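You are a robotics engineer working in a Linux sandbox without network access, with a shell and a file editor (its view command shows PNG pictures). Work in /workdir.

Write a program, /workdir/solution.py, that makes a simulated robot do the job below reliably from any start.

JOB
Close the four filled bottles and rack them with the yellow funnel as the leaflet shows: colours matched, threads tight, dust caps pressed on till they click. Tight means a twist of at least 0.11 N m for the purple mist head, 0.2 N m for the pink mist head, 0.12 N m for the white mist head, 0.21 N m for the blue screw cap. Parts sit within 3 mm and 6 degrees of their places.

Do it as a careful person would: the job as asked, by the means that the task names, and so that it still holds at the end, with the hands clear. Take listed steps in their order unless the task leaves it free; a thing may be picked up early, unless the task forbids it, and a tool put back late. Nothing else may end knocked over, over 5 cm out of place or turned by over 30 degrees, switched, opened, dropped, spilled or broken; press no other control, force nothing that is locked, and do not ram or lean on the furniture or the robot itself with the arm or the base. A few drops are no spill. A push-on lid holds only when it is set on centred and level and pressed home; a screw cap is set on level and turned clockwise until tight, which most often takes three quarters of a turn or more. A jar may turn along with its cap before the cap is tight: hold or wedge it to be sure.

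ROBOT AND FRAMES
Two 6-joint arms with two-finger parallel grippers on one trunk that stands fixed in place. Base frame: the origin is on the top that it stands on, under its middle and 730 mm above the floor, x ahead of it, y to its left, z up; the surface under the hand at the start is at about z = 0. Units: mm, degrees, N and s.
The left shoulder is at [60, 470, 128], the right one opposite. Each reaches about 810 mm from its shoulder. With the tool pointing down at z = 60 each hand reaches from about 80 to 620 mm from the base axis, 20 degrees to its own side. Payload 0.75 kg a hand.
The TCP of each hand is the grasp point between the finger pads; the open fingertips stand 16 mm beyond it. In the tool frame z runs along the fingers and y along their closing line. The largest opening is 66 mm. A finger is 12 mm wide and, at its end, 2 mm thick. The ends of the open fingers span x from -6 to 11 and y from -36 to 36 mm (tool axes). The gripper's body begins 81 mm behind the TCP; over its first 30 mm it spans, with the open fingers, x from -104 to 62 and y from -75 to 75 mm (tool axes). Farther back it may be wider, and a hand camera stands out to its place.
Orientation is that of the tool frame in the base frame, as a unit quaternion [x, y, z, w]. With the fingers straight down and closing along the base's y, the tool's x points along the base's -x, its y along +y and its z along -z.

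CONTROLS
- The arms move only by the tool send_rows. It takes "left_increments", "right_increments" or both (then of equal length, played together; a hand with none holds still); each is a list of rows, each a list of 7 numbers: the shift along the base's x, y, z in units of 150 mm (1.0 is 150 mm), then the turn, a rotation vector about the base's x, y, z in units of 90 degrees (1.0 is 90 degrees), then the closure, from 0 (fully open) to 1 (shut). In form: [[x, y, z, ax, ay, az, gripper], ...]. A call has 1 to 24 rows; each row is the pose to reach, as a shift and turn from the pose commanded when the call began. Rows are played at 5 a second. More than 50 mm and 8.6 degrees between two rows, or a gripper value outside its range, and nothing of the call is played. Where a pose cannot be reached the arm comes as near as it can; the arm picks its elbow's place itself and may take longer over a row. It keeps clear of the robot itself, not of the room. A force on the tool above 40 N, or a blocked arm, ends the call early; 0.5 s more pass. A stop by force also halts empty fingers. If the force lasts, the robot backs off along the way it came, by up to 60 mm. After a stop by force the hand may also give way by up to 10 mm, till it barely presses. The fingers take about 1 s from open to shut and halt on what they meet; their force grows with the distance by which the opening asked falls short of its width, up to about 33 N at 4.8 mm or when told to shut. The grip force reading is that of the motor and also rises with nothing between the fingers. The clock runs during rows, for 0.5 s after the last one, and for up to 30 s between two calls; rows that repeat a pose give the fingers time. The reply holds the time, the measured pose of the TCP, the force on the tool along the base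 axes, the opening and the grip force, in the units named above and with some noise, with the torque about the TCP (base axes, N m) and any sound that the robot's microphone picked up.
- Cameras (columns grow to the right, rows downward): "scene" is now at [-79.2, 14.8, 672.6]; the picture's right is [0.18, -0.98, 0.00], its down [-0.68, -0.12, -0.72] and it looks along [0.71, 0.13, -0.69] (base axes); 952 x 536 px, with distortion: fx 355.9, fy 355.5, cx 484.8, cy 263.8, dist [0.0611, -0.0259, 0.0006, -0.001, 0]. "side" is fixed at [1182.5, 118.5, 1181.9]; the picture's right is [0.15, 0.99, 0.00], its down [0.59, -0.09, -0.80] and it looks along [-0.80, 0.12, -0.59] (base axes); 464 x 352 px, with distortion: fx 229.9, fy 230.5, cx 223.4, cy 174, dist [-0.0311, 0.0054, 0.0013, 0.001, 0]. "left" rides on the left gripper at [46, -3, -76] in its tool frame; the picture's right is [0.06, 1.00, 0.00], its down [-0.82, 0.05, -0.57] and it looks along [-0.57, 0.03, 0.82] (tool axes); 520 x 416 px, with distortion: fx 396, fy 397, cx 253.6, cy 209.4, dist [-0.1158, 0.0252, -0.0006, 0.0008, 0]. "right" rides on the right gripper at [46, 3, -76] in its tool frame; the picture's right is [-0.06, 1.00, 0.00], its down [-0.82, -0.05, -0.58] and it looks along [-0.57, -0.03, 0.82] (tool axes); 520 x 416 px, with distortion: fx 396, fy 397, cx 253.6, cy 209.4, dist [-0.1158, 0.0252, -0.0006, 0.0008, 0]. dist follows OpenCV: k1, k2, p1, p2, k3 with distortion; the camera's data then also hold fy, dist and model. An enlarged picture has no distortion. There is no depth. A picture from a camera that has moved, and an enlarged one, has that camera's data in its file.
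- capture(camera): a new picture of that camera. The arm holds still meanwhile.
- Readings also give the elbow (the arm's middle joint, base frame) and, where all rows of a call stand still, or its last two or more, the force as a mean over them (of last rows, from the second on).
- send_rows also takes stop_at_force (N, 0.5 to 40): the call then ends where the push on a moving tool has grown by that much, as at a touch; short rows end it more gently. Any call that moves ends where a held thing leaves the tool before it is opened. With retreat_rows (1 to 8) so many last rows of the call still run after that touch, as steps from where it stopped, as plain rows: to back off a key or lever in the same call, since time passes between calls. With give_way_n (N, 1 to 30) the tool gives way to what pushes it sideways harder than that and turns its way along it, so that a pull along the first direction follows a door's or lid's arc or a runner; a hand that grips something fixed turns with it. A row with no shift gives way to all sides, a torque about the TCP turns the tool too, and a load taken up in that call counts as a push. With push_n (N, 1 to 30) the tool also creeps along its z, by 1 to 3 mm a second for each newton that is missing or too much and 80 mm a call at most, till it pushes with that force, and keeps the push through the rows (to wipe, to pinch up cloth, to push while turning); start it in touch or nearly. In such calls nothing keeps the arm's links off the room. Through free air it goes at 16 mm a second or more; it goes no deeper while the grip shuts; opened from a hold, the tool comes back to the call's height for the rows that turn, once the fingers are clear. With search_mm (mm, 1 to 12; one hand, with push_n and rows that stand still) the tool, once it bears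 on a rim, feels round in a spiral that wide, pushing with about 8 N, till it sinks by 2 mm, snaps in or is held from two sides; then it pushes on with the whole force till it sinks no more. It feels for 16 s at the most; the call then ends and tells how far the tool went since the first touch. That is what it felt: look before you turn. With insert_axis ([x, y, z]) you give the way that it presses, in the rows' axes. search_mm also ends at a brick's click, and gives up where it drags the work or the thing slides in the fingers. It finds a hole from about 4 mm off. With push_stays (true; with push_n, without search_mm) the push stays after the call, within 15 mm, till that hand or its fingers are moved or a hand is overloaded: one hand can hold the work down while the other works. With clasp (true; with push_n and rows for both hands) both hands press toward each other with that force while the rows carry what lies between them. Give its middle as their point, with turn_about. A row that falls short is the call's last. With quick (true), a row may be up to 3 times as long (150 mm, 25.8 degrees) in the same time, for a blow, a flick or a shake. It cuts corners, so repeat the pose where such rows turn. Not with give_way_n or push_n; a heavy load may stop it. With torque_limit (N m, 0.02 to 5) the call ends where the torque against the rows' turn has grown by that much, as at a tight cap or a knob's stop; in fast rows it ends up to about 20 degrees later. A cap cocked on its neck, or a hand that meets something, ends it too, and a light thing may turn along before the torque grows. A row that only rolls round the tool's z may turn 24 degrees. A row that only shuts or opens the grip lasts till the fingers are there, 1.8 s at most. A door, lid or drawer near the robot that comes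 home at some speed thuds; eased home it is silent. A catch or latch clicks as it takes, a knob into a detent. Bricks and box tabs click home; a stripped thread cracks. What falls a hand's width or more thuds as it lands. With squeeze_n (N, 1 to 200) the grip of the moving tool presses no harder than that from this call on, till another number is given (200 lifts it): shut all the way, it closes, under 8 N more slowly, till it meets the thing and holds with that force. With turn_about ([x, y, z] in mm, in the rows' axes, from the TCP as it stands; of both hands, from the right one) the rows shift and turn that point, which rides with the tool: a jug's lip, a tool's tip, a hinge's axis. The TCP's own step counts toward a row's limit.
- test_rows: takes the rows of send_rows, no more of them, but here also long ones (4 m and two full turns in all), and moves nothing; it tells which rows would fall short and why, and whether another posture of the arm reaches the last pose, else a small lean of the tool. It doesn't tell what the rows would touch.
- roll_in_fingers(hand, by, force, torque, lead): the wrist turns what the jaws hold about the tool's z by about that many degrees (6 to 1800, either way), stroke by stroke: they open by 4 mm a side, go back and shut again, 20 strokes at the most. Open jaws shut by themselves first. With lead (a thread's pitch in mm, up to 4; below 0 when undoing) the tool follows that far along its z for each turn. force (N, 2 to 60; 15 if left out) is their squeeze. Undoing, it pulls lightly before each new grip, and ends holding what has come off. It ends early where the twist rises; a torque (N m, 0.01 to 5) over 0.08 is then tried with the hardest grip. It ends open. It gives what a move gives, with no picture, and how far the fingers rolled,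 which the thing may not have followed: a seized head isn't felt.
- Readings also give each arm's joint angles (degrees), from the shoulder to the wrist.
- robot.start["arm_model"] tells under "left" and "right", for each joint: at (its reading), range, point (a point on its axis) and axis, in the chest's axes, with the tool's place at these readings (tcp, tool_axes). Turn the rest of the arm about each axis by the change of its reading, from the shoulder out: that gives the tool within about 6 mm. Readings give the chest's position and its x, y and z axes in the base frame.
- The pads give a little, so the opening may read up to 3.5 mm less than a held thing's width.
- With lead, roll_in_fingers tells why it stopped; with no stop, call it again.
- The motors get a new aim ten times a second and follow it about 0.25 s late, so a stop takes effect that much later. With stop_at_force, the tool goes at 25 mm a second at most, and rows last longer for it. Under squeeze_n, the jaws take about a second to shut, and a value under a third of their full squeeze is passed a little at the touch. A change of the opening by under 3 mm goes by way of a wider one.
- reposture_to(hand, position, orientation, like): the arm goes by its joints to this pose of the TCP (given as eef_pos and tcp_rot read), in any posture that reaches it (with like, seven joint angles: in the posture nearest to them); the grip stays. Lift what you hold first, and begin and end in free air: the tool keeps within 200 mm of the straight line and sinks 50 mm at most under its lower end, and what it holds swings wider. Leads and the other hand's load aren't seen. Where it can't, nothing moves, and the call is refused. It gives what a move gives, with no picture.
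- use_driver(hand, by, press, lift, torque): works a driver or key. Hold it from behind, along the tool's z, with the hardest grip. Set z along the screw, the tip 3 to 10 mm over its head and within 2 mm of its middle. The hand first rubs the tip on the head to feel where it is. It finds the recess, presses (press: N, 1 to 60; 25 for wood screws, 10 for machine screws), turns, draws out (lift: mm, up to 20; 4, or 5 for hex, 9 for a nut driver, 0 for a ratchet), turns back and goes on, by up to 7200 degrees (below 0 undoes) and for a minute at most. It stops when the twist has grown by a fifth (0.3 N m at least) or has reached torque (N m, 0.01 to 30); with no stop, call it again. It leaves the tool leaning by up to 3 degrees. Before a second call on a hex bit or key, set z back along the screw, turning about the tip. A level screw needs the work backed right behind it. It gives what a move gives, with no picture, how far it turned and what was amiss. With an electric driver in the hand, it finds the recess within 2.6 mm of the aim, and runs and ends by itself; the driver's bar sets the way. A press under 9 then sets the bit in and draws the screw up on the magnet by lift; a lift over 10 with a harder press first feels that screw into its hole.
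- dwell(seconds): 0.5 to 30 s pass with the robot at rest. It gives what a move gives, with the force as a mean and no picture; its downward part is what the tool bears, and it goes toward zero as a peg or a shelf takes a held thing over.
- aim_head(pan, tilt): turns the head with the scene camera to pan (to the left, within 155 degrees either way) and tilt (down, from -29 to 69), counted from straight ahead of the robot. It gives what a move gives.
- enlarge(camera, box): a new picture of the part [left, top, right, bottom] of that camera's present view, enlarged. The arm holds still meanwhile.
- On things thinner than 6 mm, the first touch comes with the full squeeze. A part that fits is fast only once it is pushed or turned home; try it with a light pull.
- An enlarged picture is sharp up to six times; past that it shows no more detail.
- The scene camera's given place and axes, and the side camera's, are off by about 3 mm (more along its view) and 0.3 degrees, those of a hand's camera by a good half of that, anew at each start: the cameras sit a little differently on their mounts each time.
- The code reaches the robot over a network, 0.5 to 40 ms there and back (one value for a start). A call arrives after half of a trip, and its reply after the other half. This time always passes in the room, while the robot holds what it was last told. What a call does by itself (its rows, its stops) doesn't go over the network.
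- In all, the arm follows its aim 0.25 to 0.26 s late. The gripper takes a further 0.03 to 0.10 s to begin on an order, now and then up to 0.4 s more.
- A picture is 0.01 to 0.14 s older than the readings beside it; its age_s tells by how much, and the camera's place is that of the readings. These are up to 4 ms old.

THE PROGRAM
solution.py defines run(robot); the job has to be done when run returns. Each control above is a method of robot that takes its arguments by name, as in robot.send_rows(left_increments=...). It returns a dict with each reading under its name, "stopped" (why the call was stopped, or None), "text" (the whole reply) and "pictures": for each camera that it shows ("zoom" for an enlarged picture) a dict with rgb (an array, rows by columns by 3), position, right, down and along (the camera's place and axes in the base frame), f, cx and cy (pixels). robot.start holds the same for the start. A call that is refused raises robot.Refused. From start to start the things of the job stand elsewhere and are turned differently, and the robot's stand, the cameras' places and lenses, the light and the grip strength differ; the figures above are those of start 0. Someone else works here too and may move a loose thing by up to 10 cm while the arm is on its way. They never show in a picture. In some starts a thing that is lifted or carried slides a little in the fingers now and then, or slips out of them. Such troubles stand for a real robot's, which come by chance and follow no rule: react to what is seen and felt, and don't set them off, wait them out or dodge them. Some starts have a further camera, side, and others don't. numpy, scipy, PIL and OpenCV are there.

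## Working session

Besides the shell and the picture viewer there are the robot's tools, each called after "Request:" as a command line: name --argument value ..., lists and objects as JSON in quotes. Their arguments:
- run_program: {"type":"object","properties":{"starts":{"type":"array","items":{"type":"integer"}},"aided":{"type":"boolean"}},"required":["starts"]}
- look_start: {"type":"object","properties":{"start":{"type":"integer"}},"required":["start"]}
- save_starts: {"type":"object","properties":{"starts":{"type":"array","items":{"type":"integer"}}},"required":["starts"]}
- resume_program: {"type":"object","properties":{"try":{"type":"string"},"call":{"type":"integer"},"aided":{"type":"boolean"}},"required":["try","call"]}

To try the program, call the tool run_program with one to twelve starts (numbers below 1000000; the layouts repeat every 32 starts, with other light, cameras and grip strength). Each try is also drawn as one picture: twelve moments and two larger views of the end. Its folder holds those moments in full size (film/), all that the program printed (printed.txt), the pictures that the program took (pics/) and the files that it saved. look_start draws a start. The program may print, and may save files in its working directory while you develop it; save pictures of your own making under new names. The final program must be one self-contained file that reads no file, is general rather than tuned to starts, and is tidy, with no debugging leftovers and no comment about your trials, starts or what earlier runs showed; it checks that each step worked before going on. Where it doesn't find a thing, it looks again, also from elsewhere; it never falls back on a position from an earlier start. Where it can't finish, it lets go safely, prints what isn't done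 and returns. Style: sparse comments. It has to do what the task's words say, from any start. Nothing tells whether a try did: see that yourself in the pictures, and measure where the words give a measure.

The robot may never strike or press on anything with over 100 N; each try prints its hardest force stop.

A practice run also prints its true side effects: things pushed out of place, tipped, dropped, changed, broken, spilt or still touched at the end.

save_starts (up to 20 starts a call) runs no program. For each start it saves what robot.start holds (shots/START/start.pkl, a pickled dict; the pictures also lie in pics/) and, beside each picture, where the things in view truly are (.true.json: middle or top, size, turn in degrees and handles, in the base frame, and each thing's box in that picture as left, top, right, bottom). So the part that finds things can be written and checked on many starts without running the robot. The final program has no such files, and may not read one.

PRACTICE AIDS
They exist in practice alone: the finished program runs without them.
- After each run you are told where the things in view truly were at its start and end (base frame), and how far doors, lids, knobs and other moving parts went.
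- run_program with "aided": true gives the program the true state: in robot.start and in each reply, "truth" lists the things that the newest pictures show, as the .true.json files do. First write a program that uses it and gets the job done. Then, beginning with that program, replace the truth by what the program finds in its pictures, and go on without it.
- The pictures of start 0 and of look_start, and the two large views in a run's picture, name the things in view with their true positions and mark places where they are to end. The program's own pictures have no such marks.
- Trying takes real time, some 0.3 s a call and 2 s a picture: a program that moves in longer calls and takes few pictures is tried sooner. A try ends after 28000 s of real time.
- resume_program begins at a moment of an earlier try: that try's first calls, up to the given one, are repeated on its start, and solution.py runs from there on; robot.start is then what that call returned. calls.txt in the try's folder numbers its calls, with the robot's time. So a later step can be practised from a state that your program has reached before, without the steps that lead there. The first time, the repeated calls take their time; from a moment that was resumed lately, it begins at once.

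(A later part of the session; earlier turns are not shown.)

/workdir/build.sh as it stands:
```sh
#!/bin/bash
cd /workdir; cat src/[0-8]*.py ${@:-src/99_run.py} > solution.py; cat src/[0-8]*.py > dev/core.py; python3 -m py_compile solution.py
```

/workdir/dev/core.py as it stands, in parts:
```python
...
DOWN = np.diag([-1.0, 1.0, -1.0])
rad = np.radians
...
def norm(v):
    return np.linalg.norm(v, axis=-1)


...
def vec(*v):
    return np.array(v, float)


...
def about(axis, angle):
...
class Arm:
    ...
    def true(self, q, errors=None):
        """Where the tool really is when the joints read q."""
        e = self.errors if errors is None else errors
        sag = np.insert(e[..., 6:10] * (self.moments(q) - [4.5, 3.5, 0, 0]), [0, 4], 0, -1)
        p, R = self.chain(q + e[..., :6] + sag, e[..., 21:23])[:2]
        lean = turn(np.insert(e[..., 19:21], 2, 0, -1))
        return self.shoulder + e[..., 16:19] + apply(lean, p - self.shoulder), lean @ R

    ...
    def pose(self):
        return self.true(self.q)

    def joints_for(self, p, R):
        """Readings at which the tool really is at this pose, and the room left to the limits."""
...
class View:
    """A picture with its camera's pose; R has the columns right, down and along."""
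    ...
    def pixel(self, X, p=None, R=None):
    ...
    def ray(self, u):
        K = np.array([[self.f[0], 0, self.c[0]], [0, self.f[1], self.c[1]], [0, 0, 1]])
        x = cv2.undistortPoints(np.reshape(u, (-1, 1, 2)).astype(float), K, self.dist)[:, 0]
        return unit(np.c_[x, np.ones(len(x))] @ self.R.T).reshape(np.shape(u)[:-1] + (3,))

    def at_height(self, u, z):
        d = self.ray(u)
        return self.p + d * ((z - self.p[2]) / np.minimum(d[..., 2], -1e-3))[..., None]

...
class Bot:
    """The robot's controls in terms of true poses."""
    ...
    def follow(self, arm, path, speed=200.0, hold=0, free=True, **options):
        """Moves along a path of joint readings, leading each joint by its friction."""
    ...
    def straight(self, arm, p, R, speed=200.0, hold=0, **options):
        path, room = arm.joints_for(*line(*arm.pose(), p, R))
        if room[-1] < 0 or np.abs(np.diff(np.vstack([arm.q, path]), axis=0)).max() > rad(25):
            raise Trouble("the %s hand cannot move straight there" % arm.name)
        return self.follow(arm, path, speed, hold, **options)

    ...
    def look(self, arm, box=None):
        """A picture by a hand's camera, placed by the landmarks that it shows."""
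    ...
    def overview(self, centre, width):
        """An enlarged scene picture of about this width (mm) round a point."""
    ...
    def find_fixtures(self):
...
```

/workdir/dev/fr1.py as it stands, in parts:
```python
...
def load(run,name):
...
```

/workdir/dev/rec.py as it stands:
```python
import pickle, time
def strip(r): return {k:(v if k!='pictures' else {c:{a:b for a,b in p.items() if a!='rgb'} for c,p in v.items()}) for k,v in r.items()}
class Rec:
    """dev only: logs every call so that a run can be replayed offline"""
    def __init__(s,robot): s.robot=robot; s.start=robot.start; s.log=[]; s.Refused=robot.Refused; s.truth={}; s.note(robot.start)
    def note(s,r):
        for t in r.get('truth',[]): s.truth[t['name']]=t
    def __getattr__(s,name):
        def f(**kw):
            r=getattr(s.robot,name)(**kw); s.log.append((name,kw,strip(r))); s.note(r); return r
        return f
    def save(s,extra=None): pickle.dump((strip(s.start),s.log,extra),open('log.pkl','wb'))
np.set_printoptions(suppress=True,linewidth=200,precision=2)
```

View /tmp/t.png

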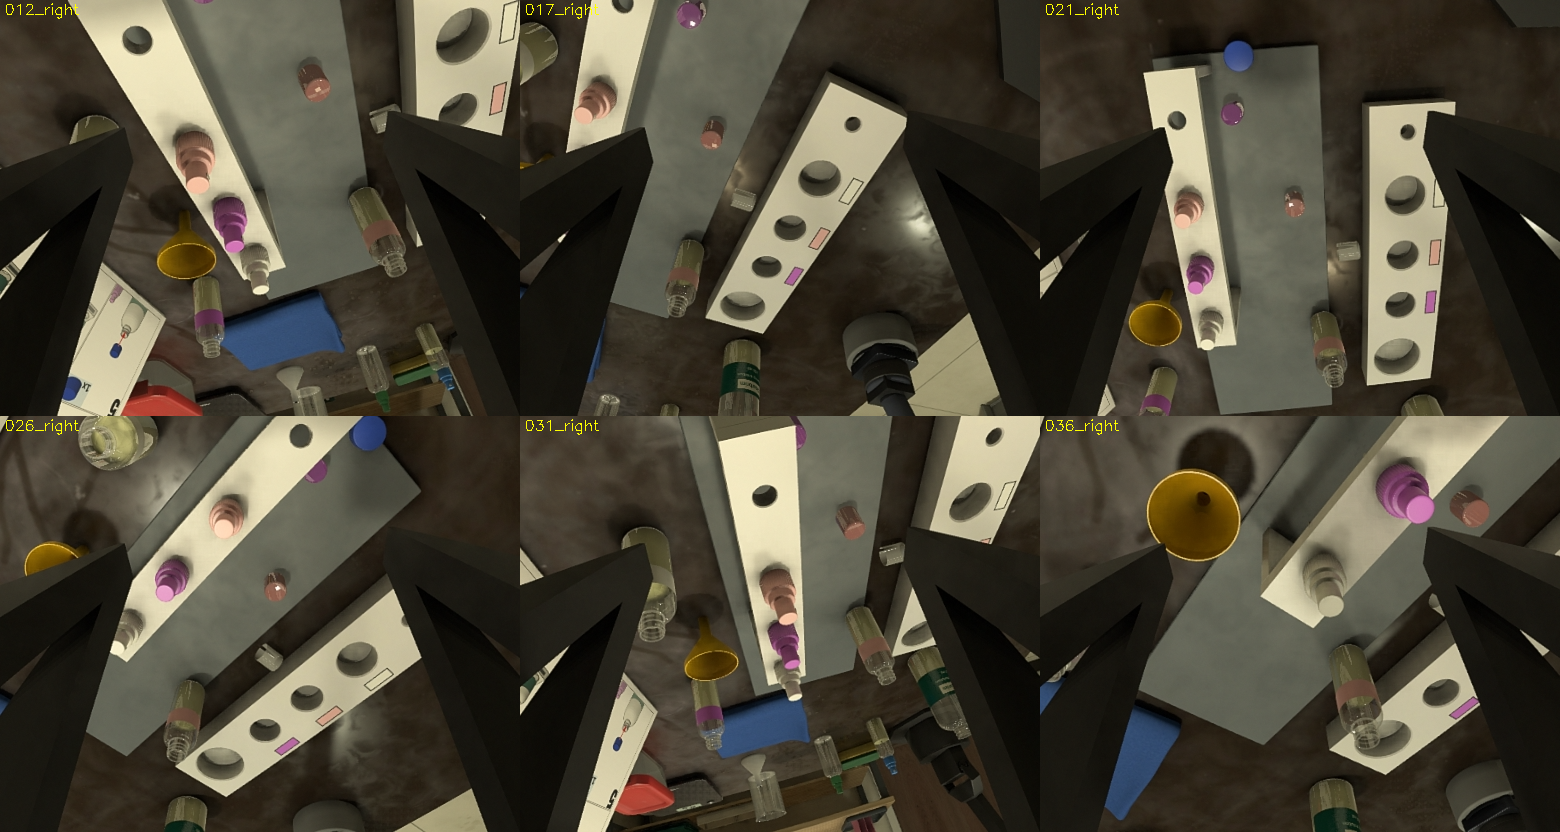

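```bash
cd /workdir && cat > dev/lay.py <<'EOF'
import json,glob,cv2,numpy as np,pickle
def things(s):
    T={}
    for f in glob.glob(f'shots/{s}/pics/*.true.json'):
        for t in json.load(open(f))['things']: T[t['name']]=t
    return T
COL={'yellow funnel':(0,200,255),'purple':(200,50,160),'pink':(170,170,255),'white':(255,255,255),'refill':(60,160,0),'blue':(255,80,0)}
JOB=['yellow funnel','refill bottle','purple-banded bottle','pink-banded bottle','white-banded bottle','blue screw cap','purple dust cap','pink dust cap','white dust cap']
if __name__=='__main__':
  ims=[]
  for s in range(32):
    T=things(s); im=np.full((235,400,3),50,'u1'); k=.46
    P=lambda x,y:(int((290-y)*k),int((620-x)*k))
    yb=T['white mist head']['centre'][1] if 'white mist head' in T else T['purple mist head']['centre'][1]+55 if 'purple mist head' in T else T['pink mist head']['centre'][1]+110
    cv2.rectangle(im,P(440,yb+220),P(290,yb-220),(90,90,90),-1); cv2.rectangle(im,P(423,yb+30),P(387,yb-210),(170,170,170),1); cv2.rectangle(im,P(250,yb+165),P(170,yb-165),(170,170,170),1)
    for sy in (470,-470): cv2.circle(im,P(60,sy),int(590*k),(0,110,110),1)
    miss=[]
    for n in JOB:
        if n not in T: miss.append(n[:3]+n.split()[-1][0]); continue
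        t=T[n]; c=[v for kx,v in COL.items() if n.startswith(kx)][0]
        r=min(t['size'][:2])/2
        cv2.circle(im,P(*t['centre'][:2]),int(r*k),c,-1 if 'cap' in n else 2,16)
        if t['tilt']>5: cv2.putText(im,str(int(t['tilt'])),P(t['centre'][0],t['centre'][1]-15),0,.4,(0,0,255),1)
    for n,t in T.items():
        if n not in JOB and 'size' in t and 'mist' not in n and t['size'][0]<100: cv2.circle(im,P(*t['centre'][:2]),int(t['size'][0]/2*k),(120,120,120),1)
    cv2.putText(im,f'{s} '+' '.join(miss),(2,12),0,.42,(0,255,255),1); im[-1]=0; im[:,-1]=0; ims.append(im)
  for g in range(2): cv2.imwrite(f'/tmp/lay{g}.png',np.vstack([np.hstack(ims[g*16+i:g*16+i+4]) for i in range(0,16,4)]))
EOF
python3 dev/lay.py
```

```text
(no output)
```

View /tmp/lay0.png

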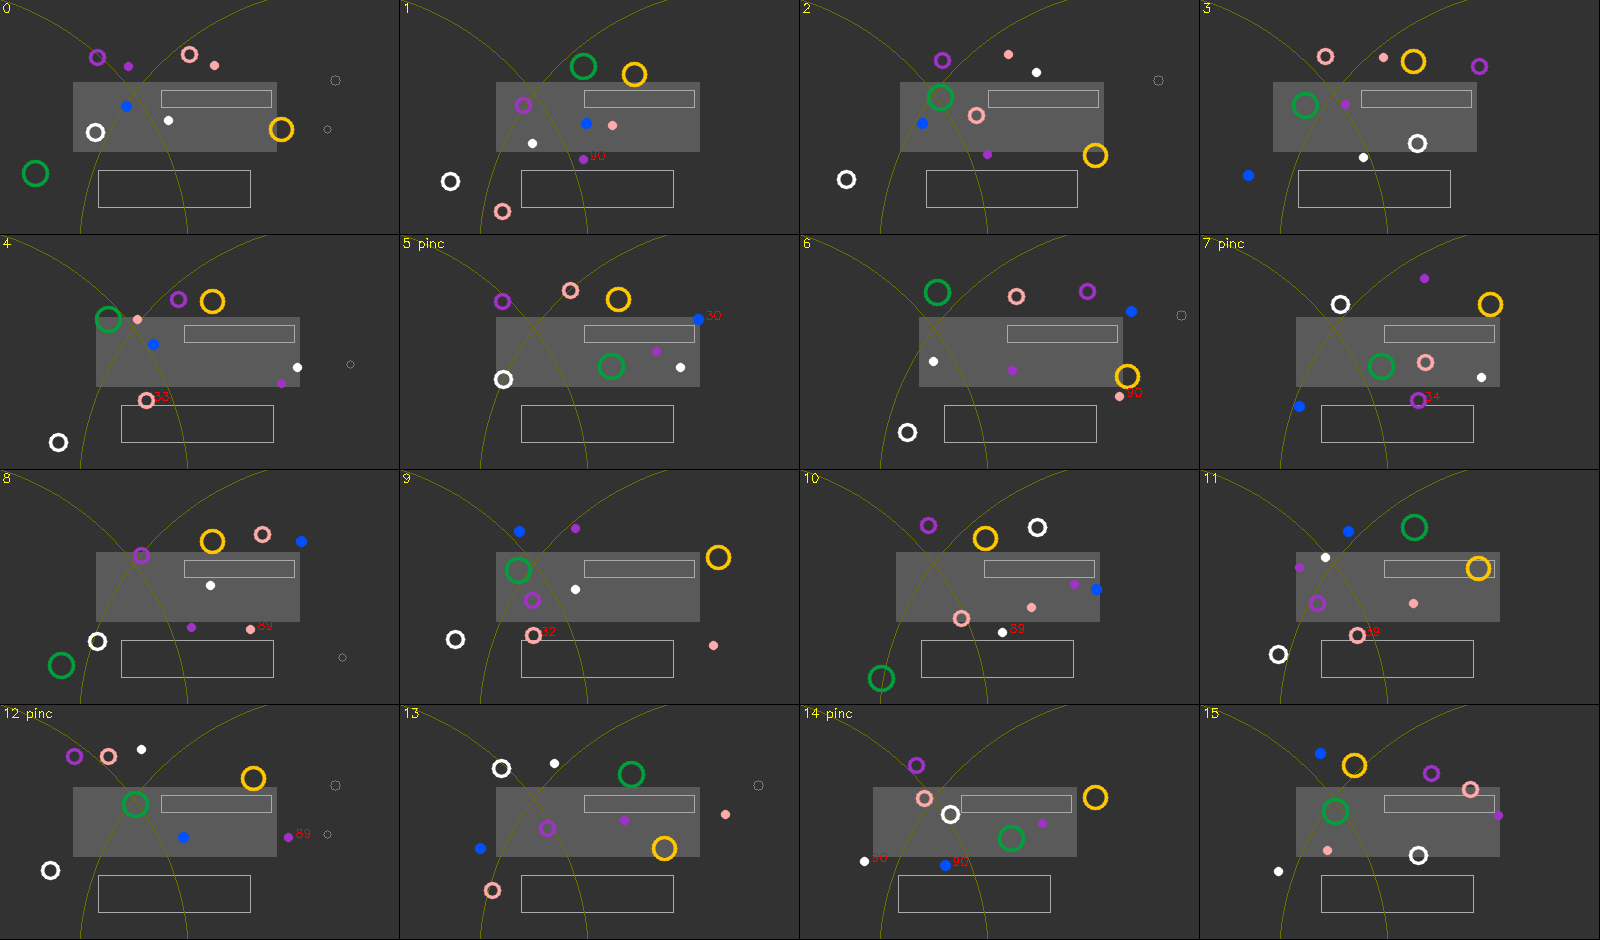

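View /tmp/lay1.png

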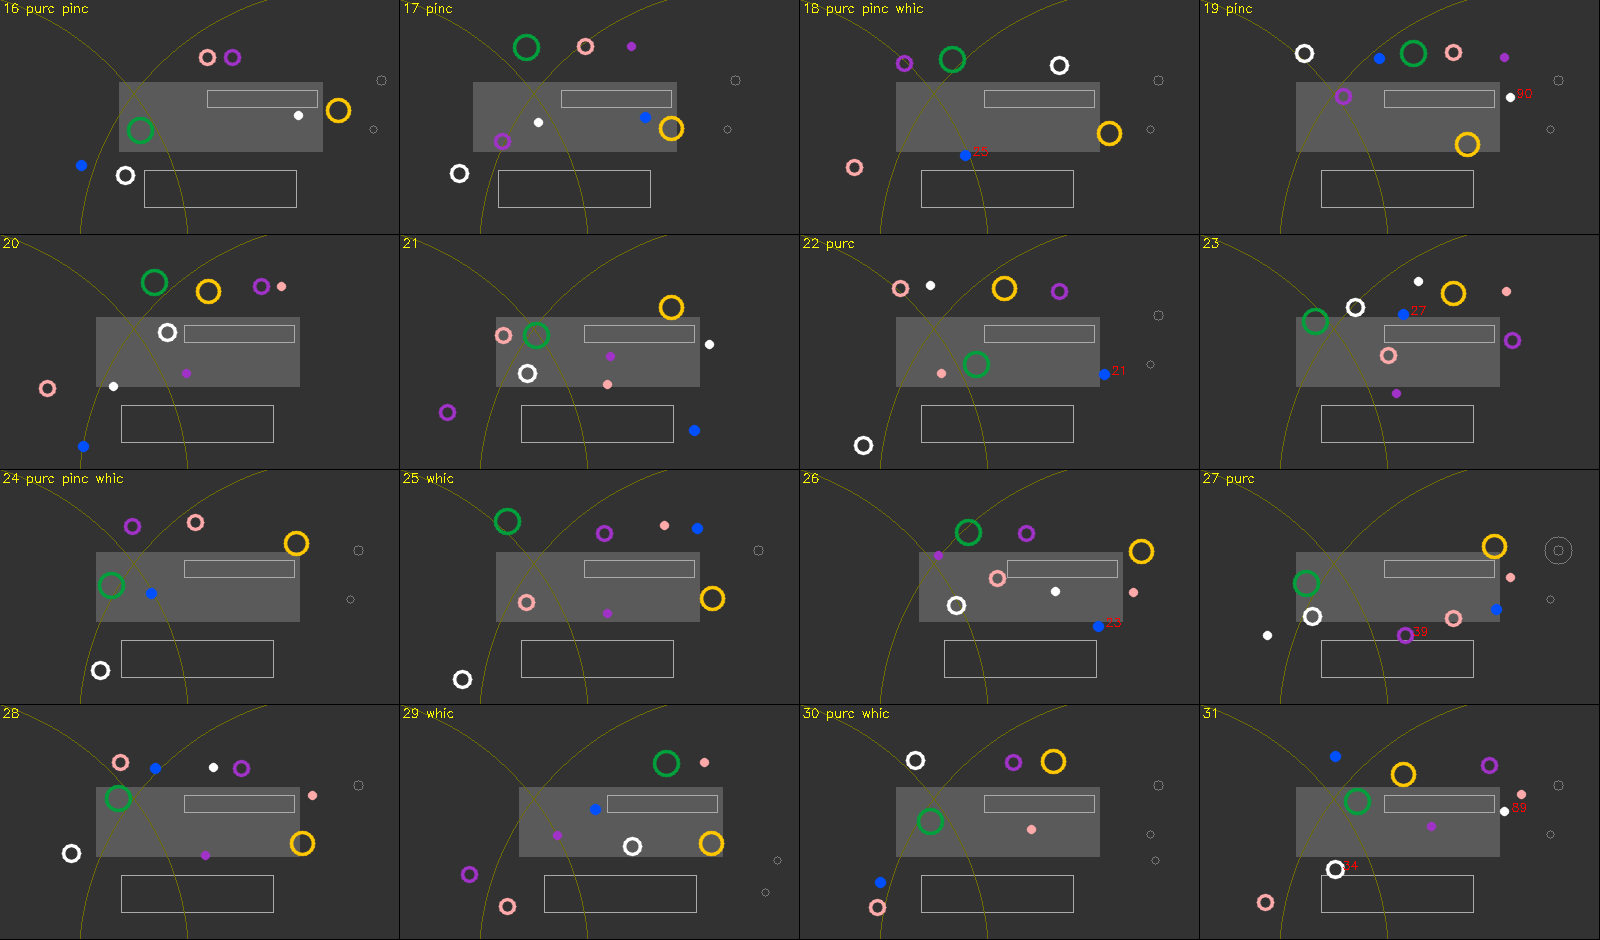

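```bash
cd /workdir && cat > dev/x3.py <<'EOF'
import pickle
np.set_printoptions(suppress=True,linewidth=200,precision=2)
def keep(v,name): pickle.dump(dict(rgb=v.rgb,p=v.p,R=v.R,f=v.f,c=v.c,dist=v.dist,tool=getattr(v,'tool',None),gap=getattr(v,'gap',None)),open(name+'.pkl','wb'))
def run(robot):
    robot=Rec(robot); B=Bot(robot); f=open('out.txt','w')
    L,A=B.left,B.right
    B.straight(L,vec(330,400,300),DOWN); B.straight(A,vec(280,-500,330),DOWN)
    v,sh=B.find_fixtures(); print(sh,B.rack.pose,B.board.pose,file=f); keep(v,'scene0')
    def jgo(P,R):
        q,room=A.joints_for(P,R); print('room',room,file=f)
        if room<0: return False
        B.follow(A,A.q+(q-A.q)*np.linspace(0,1,30)[1:,None],hold=2); return True
    yb=B.rack.p[1]
    n=0
    for P,yaw,tilt in [((230,-280,300),60,5),((330,-200,280),100,10),((260,-100,260),20,10),((300,-250,260),-20,10)]:
        if jgo(vec(*P),about(2,rad(yaw))@about(1,rad(-tilt))@DOWN): v=B.look(A); keep(v,'h%d'%n); n+=1; print(v.fit,file=f)
    n=0
    for yaw,g,tilt in [(0,0,0),(45,0,0),(90,0,0),(135,.7,0),(180,.7,0),(0,.7,45),(0,0,-30)]:
        A.closure=g
        P=vec(400,-330,250)
        if jgo(P,about(1,rad(-tilt))@about(2,rad(yaw))@DOWN if tilt<=0 else about(2,rad(90))@about(1,rad(-60))@DOWN):
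            v=B.overview(P+(0,0,60),520); v.tool=A.pose(); v.gap=A.gap; keep(v,'g%d'%n); n+=1
    A.closure=0; jgo(vec(280,-500,330),DOWN)
    v=B.overview(vec(600,yb,80),600); keep(v,'leaf')
    n=0
    for name in ('refill bottle','white-banded bottle','yellow funnel','white mist head','blue screw cap','purple dust cap','purple-banded bottle'):
        if name not in robot.truth: continue
        c=vec(*robot.truth[name]['centre']); v=B.overview(c,100); keep(v,'z%d'%n); n+=1
    f.close(); robot.save(robot.truth)
EOF
./build.sh dev/rec.py dev/x3.py
```

```text
(no output)
```

Request:
run_program --starts '[29]' --aided true

```text
start 29: the program ran to its end; ended at 43 s after 37 calls; force stops 0; side effects: none; picture: runs/009_start29/film.png
truly, at the start (base frame, mm): yellow funnel middle [320.0, -387.0, 38.0], turned -160.0 degrees; purple-banded bottle middle [251.0, 139.0, 46.0], turned 173.0 degrees; pink-banded bottle middle [183.0, 57.0, 46.0], turned -150.0 degrees; white-banded bottle middle [313.0, -215.0, 55.0], turned -174.0 degrees; refill bottle middle [492.0, -290.0, 70.0], turned 92.0 degrees; purple mist head middle [405.0, -245.0, 74.0], turned -90.0 degrees; purple dust cap middle [337.0, -53.0, 19.0], turned 63.0 degrees; pink mist head middle [405.0, -300.0, 74.0], turned -90.0 degrees; pink dust cap middle [494.0, -372.0, 11.0], turned 134.0 degrees; white mist head middle [405.0, -190.0, 74.0], turned -90.0 degrees; blue screw cap middle [392.0, -135.0, 16.0], turned 75.0 degrees; white spray button middle [213.0, -505.0, 109.0], slid to -0.0 (shut 0.0, open 5.0); pink spray button middle [282.0, -531.0, 107.0], slid to -0.0 (shut 0.0, open 5.0); white spray head middle [213.0, -505.0, 77.0], turned 70.0 degrees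; purple spray button middle [339.0, -523.0, 107.0], slid to -0.0 (shut 0.0, open 5.0); pink spray head middle [282.0, -531.0, 75.0], turned -140.0 degrees
truly, at the end (base frame, mm): yellow funnel middle [320.0, -387.0, 38.0], turned -160.0 degrees; purple-banded bottle middle [251.0, 139.0, 46.0], turned 173.0 degrees; pink-banded bottle middle [183.0, 57.0, 46.0], turned -150.0 degrees; white-banded bottle middle [313.0, -215.0, 55.0], turned -174.0 degrees; refill bottle middle [492.0, -290.0, 70.0], turned 92.0 degrees; purple mist head middle [405.0, -245.0, 74.0], turned -90.0 degrees; purple dust cap middle [337.0, -53.0, 19.0], turned 63.0 degrees; pink mist head middle [405.0, -300.0, 74.0], turned -90.0 degrees; pink dust cap middle [494.0, -372.0, 11.0], turned 134.0 degrees; white mist head middle [405.0, -190.0, 74.0], turned -90.0 degrees; blue screw cap middle [392.0, -135.0, 16.0], turned 75.0 degrees; green spray button middle [330.0, 320.0, 109.0], slid to -0.0 (shut 0.0, open 5.0); green spray head middle [330.0, 320.0, 77.0], turned -120.0 degrees; pink spray button middle [282.0, -531.0, 107.0], slid to -0.0 (shut 0.0, open 5.0); white spray button middle [213.0, -505.0, 109.0], slid to -0.0 (shut 0.0, open 5.0); purple spray button middle [339.0, -523.0, 107.0], slid to -0.0 (shut 0.0, open 5.0)
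truly, parts that move: white spray button slides from 0 (shut) to 5 (open) mm: -0 at the start, -0 to -0 on the way, -0 at the end; pink spray button slides from 0 (shut) to 5 (open) mm: -0 at the start, -0 to -0 on the way, -0 at the end; purple spray button slides from 0 (shut) to 5 (open) mm: -0 at the start, -0 to -0 on the way, -0 at the end; green spray button slides from 0 (shut) to 5 (open) mm: -0 at the start, -0 to -0 on the way, -0 at the end; blue spray button slides from 0 (shut) to 5 (open) mm: -0 at the start, -0 to -0 on the way, -0 at the end; flip lid of the solution bottle turns from 0 (shut) to 150 (open) degrees: -0 at the start, -0 to -0 on the way, -0 at the end
```

```bash
cd /workdir && cat runs/009_start29/out.txt; ls runs/009_start29/*.pkl; cat > dev/ld.py <<'EOF'
import sys,pickle; sys.path.insert(0,'/workdir/dev')
from core import *
np.set_printoptions(suppress=True,linewidth=200,precision=2)
def ldv(f):
    d=pickle.load(open(f,'rb')) if isinstance(f,str) else f
    v=View(dict(rgb=d['rgb'],position=d['p'],right=d['R'][:,0],down=d['R'][:,1],along=d['R'][:,2],f=d['f'][0],fy=d['f'][1],cx=d['c'][0]+.5,cy=d['c'][1]+.5,dist=d['dist']))
    v.tool=d.get('tool'); v.gap=d.get('gap'); return v
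def poly(im,v,X,col=(0,0,255),closed=False,s=1):
    cv2.polylines(im,[(((v.pixel(np.array(X,float))+.5)*s-.5)*16).clip(-1e6,1e6).astype('i4')],closed,col,1,16,4)
def box(im,v,p,R,b,col=(0,0,255),s=1):
    c=np.array([[x,y,z] for x in b[0:2] for y in b[2:4] for z in b[4:6]],float)@R.T+p
    for i in range(8):
        for k in (1,2,4):
            if not i&k: poly(im,v,[c[i],c[i|k]],col,s=s)
EOF
cat > /tmp/a.py <<'EOF'
from ld import *
import glob
ims=[]
for f in sorted(glob.glob('runs/009_start29/g*.pkl')):
    v=ldv(f); im=(255*(v.rgb[:,:,::-1]/255.)**.6).astype('u1').copy(); p,R=v.tool; g=v.gap/2
    box(im,v,p,R,(-25,25,-75,75,-95,-78),(0,0,255))
    box(im,v,p,R,(-104,-62,-22,22,-136,-92),(0,255,255))
    box(im,v,p,R,(-28,28,-28,28,-200,-95),(255,0,255))
    for s in (-1,1):
        A=np.array([(-6,g,16),(6,g,16),(6,g+2,16),(-6,g+2,16)]); Bq=np.array([(-14,g,-45),(14,g,-45),(14,g+22,-45),(-14,g+22,-45)]); C=np.array([(-16,g,-78),(16,g,-78),(16,g+30,-78),(-16,g+30,-78)])
        for Q in A,Bq,C: poly(im,v,(Q*(1,s,1))@R.T+p,(0,255,0),True)
        for k in range(4): poly(im,v,(np.array([A[k],Bq[k],C[k]])*(1,s,1))@R.T+p,(0,255,0))
    ims.append(im[:536,150:800])
while len(ims)%3: ims.append(ims[0]*0)
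cv2.imwrite('/tmp/t.png',np.vstack([np.hstack(ims[i:i+3]) for i in range(0,min(6,len(ims)),3)]))
EOF
PYTHONPATH=dev python3 /tmp/a.py
```

```text
[np.float64(1.0), np.float64(0.8954248366013072)] [ 208.1  -189.78    0.  ] [ 362.77 -189.95    0.  ]
room 0.4792326735218895
(np.int64(263), np.int64(271))
room 0.555145995247907
(np.int64(171), np.int64(172))
room 0.6243542081933791
(np.int64(110), np.int64(112))
room 0.6207738185114751
(np.int64(112), np.int64(134))
room 0.5522016433503416
room 0.5522016433503416
room 0.5522016433503416
room 0.5522016433503416
room 0.24491968833095257
room 0.6866684335766586
room 0.011531723872242772
room 0.2868964149445383
runs/009_start29/g0.pkl
runs/009_start29/g1.pkl
runs/009_start29/g2.pkl
runs/009_start29/g3.pkl
runs/009_start29/g4.pkl
runs/009_start29/g5.pkl
runs/009_start29/g6.pkl
runs/009_start29/h0.pkl
runs/009_start29/h1.pkl
runs/009_start29/h2.pkl
runs/009_start29/h3.pkl
runs/009_start29/leaf.pkl
runs/009_start29/log.pkl
runs/009_start29/scene0.pkl
runs/009_start29/z0.pkl
runs/009_start29/z1.pkl
runs/009_start29/z2.pkl
runs/009_start29/z3.pkl
runs/009_start29/z4.pkl
runs/009_start29/z5.pkl
runs/009_start29/z6.pklTraceback (most recent call last):
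  File "/tmp/a.py", line 1, in <module>
    from ld import *
  File "/workdir/dev/ld.py", line 2, in <module>
    from core import *
  File "/workdir/dev/core.py", line 2, in <module>
    import cv2
ModuleNotFoundError: No module named 'cv2'
```

View /tmp/t.png

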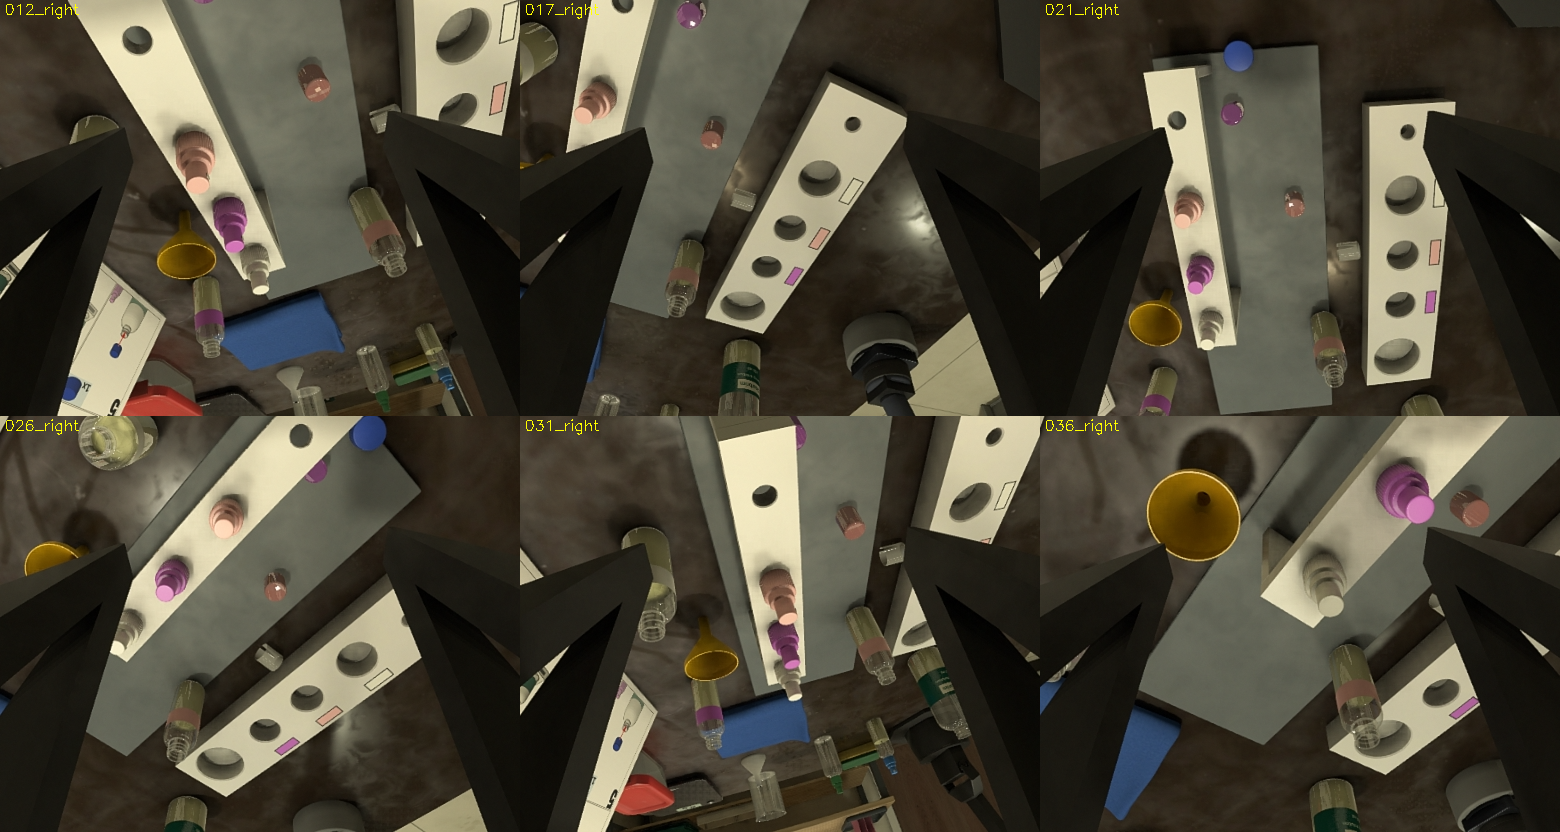

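```bash
cd /workdir && echo $PYTHONPATH; cat > py <<'EOF'
#!/bin/bash
cd /workdir; PYTHONPATH=/workdir/dev:$PYTHONPATH OMP_NUM_THREADS=1 OPENBLAS_NUM_THREADS=1 exec timeout ${T:-280} python3 "$@"
EOF
chmod +x py; ./py /tmp/a.py
```

```text
(no output)
```

View /tmp/t.png

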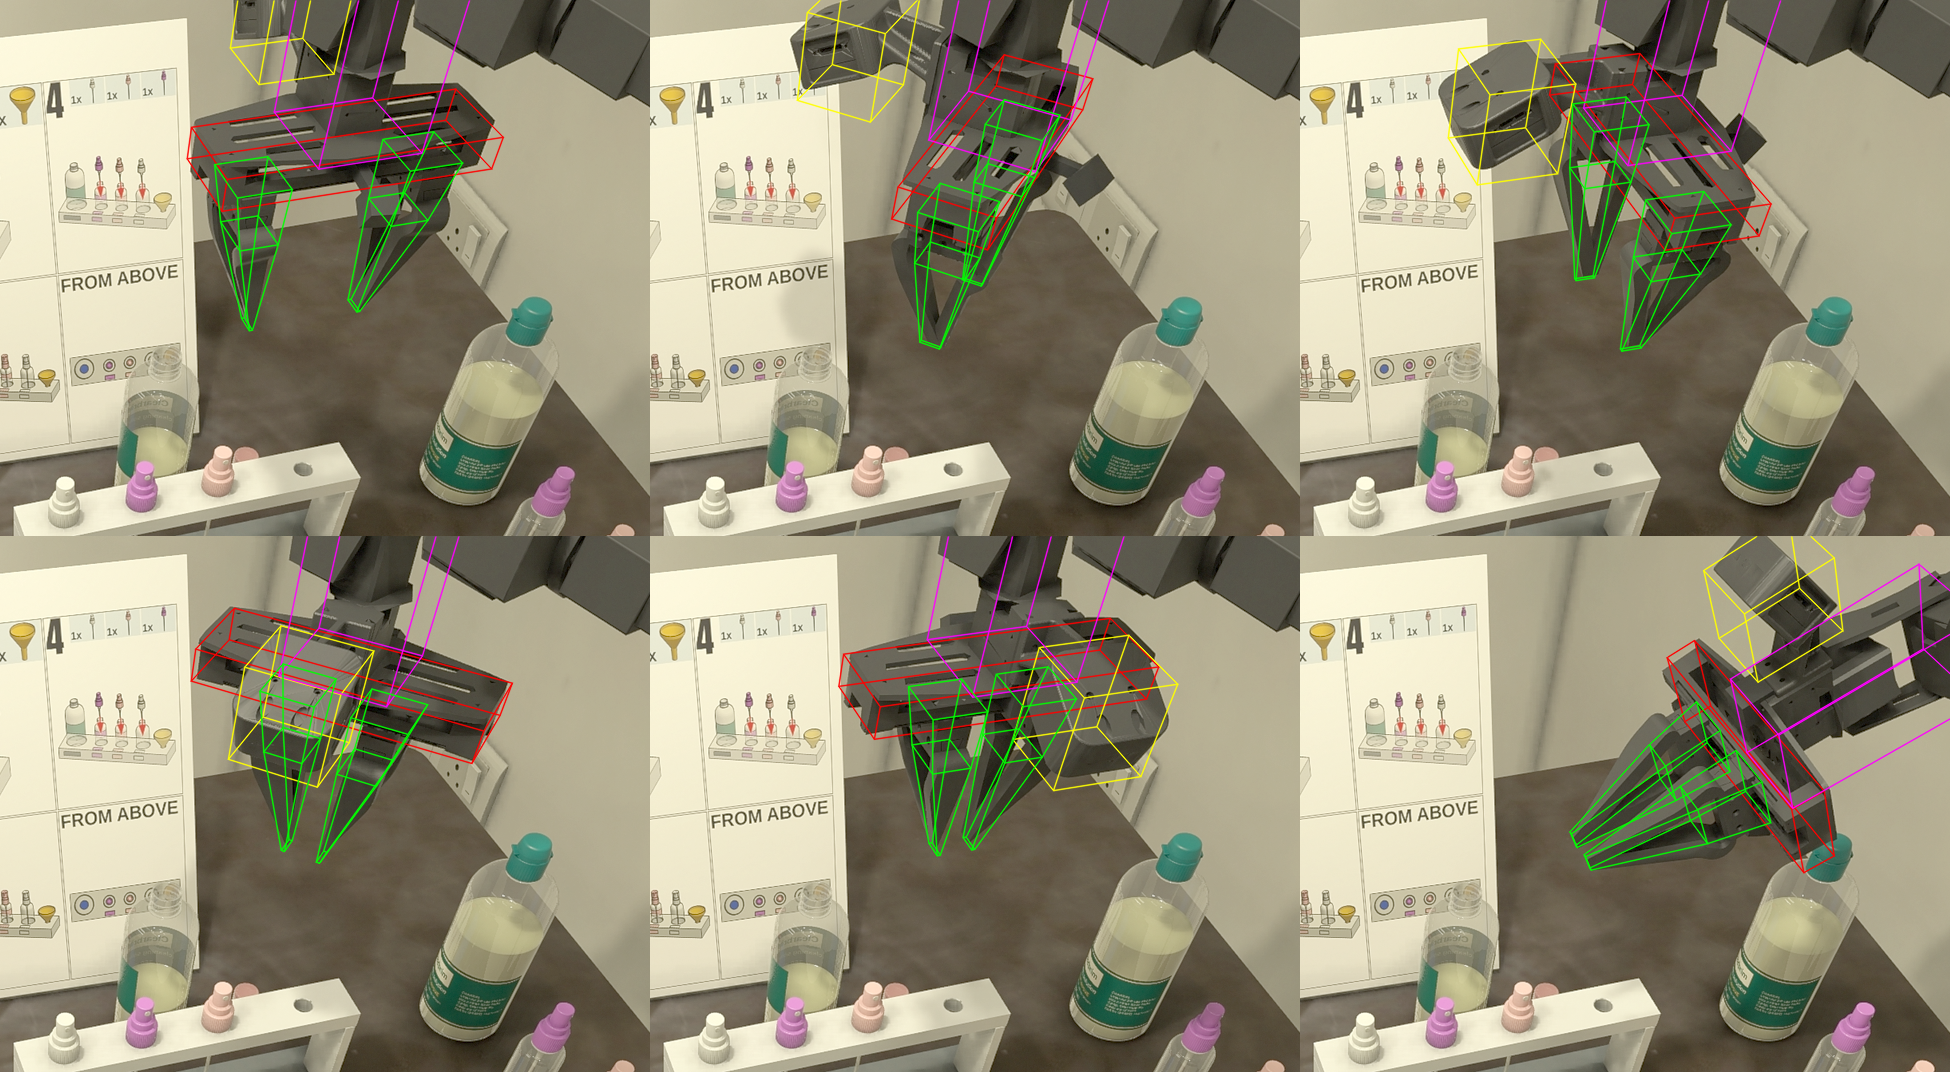

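```bash
cd /workdir && cat > /tmp/a.py <<'EOF'
from ld import *
import glob
ims=[]
for f in sorted(glob.glob('runs/009_start29/z*.pkl')):
    v=ldv(f); im=(255*(v.rgb[:,:,::-1]/255.)**.8).astype('u1').copy()
    ims.append(im[:536,276:676])
v=ldv('runs/009_start29/leaf.pkl'); cv2.imwrite('/tmp/leaf.png',v.rgb[:,:,::-1])
ims.append(ims[0]*0)
cv2.imwrite('/tmp/t.png',np.vstack([np.hstack(ims[i:i+4]) for i in range(0,8,4)]))
EOF
./py /tmp/a.py
```

```text
(no output)
```

View /tmp/t.png

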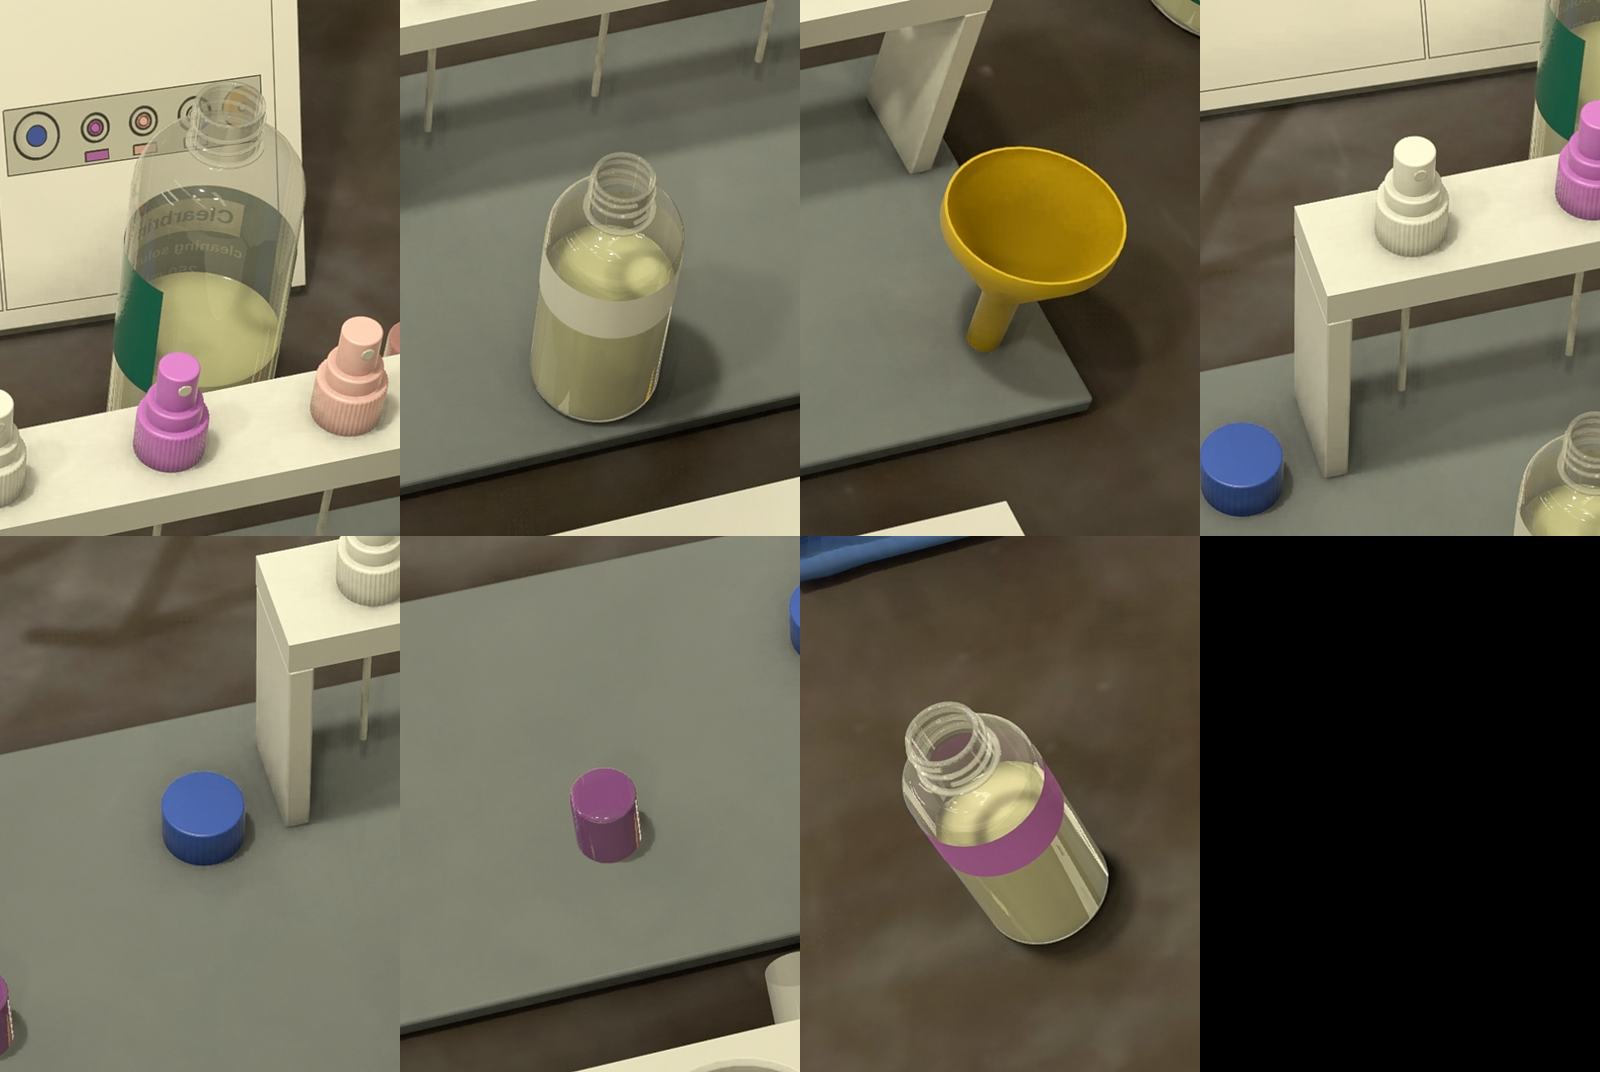

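View /tmp/leaf.png

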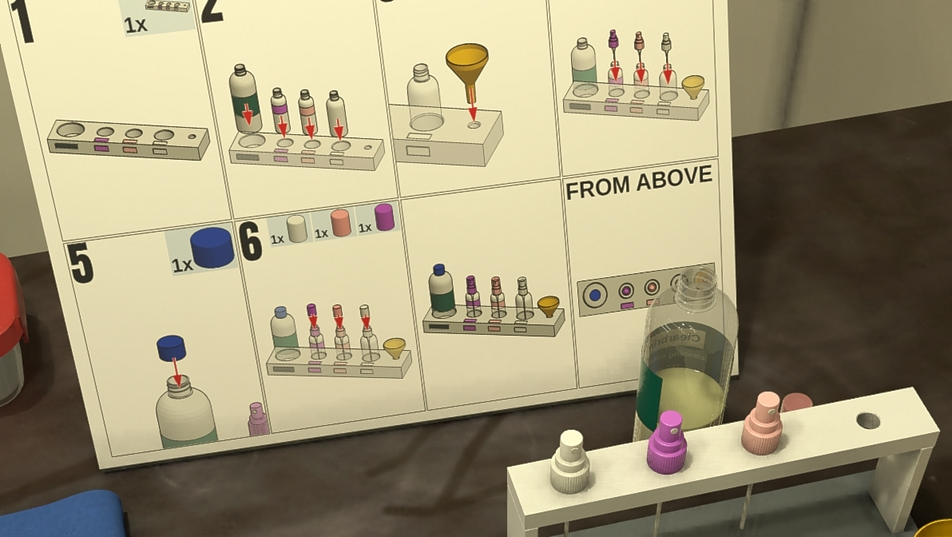

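```bash
cd /workdir && cat > /tmp/a.py <<'EOF'
from ld import *
import glob
_,_,T=pickle.load(open('runs/009_start29/log.pkl','rb'))
off=vec(-2,0.1,0)
def rings(im,v,c,prof,s,col=(0,0,255)):
    a=np.linspace(0,2*np.pi,60)
    for r,z in prof: poly(im,v,np.c_[c[0]+r*np.cos(a),c[1]+r*np.sin(a),np.full(60,c[2]+z)],col,s=s)
P={'refill bottle':[(27,0),(27,35),(27,90),(27,108),(10.5,126),(10.5,140)],
'white-banded bottle':[(19,1),(19,44),(19,60),(19,69),(10,81),(8.5,94)],
'yellow funnel':[(4.5,0),(5.5,28),(26,54),(26,60)],
'white mist head':[(1.3,0),(10.5,72),(10.5,85),(8.5,91),(5.5,105)],
'blue screw cap':[(13,0),(13,15)],'purple dust cap':[(9.5,0),(9.2,22)],'purple-banded bottle':[(16,1),(16,44),(16,60),(16,69),(10,79),(8.5,92)]}
ims=[]
for k,n in enumerate(P):
    v=ldv(f'runs/009_start29/z{k}.pkl'); im=(255*(v.rgb[:,:,::-1]/255.)**.8).astype('u1').copy()
    s=2 if k in(1,2,6,0) else 2
    im=cv2.resize(im,None,fx=s,fy=s,interpolation=cv2.INTER_CUBIC)
    c=vec(*T[n]['centre'])+off; u=(v.pixel(c+(0,0,25*(k==3)))*s).astype(int); c[2]=T[n]['foot_top_z'][0]
    rings(im,v,c,P[n],s)
    if k: ims.append(im[u[1]-300:u[1]+300,u[0]-250:u[0]+250])
cv2.imwrite('/tmp/t.png',np.vstack([np.hstack(ims[i:i+3]) for i in range(0,6,3)]))
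v=ldv('runs/009_start29/leaf.pkl')
a=v.at_height(np.array([[103,468.],[740,375]]),1); print(a, norm(a[0]-a[1]))
# side edges
for lo,u in ((a[0],(7,40)),(a[1],(722,5))):
    d=v.ray(vec(*u)); t=(lo[1]-v.p[1])/d[1]; print(v.p+d*t)
v=ldv('runs/009_start29/scene0.pkl'); cv2.imwrite('/tmp/s.png',v.rgb[:,:,::-1])
EOF
./py /tmp/a.py
```

```text
[[ 569.8    64.77    1.  ]
 [ 544.94 -355.35    1.  ]] 420.85331336539923
[785.66  64.77 164.76]
[ 654.15 -355.35  198.16]
```

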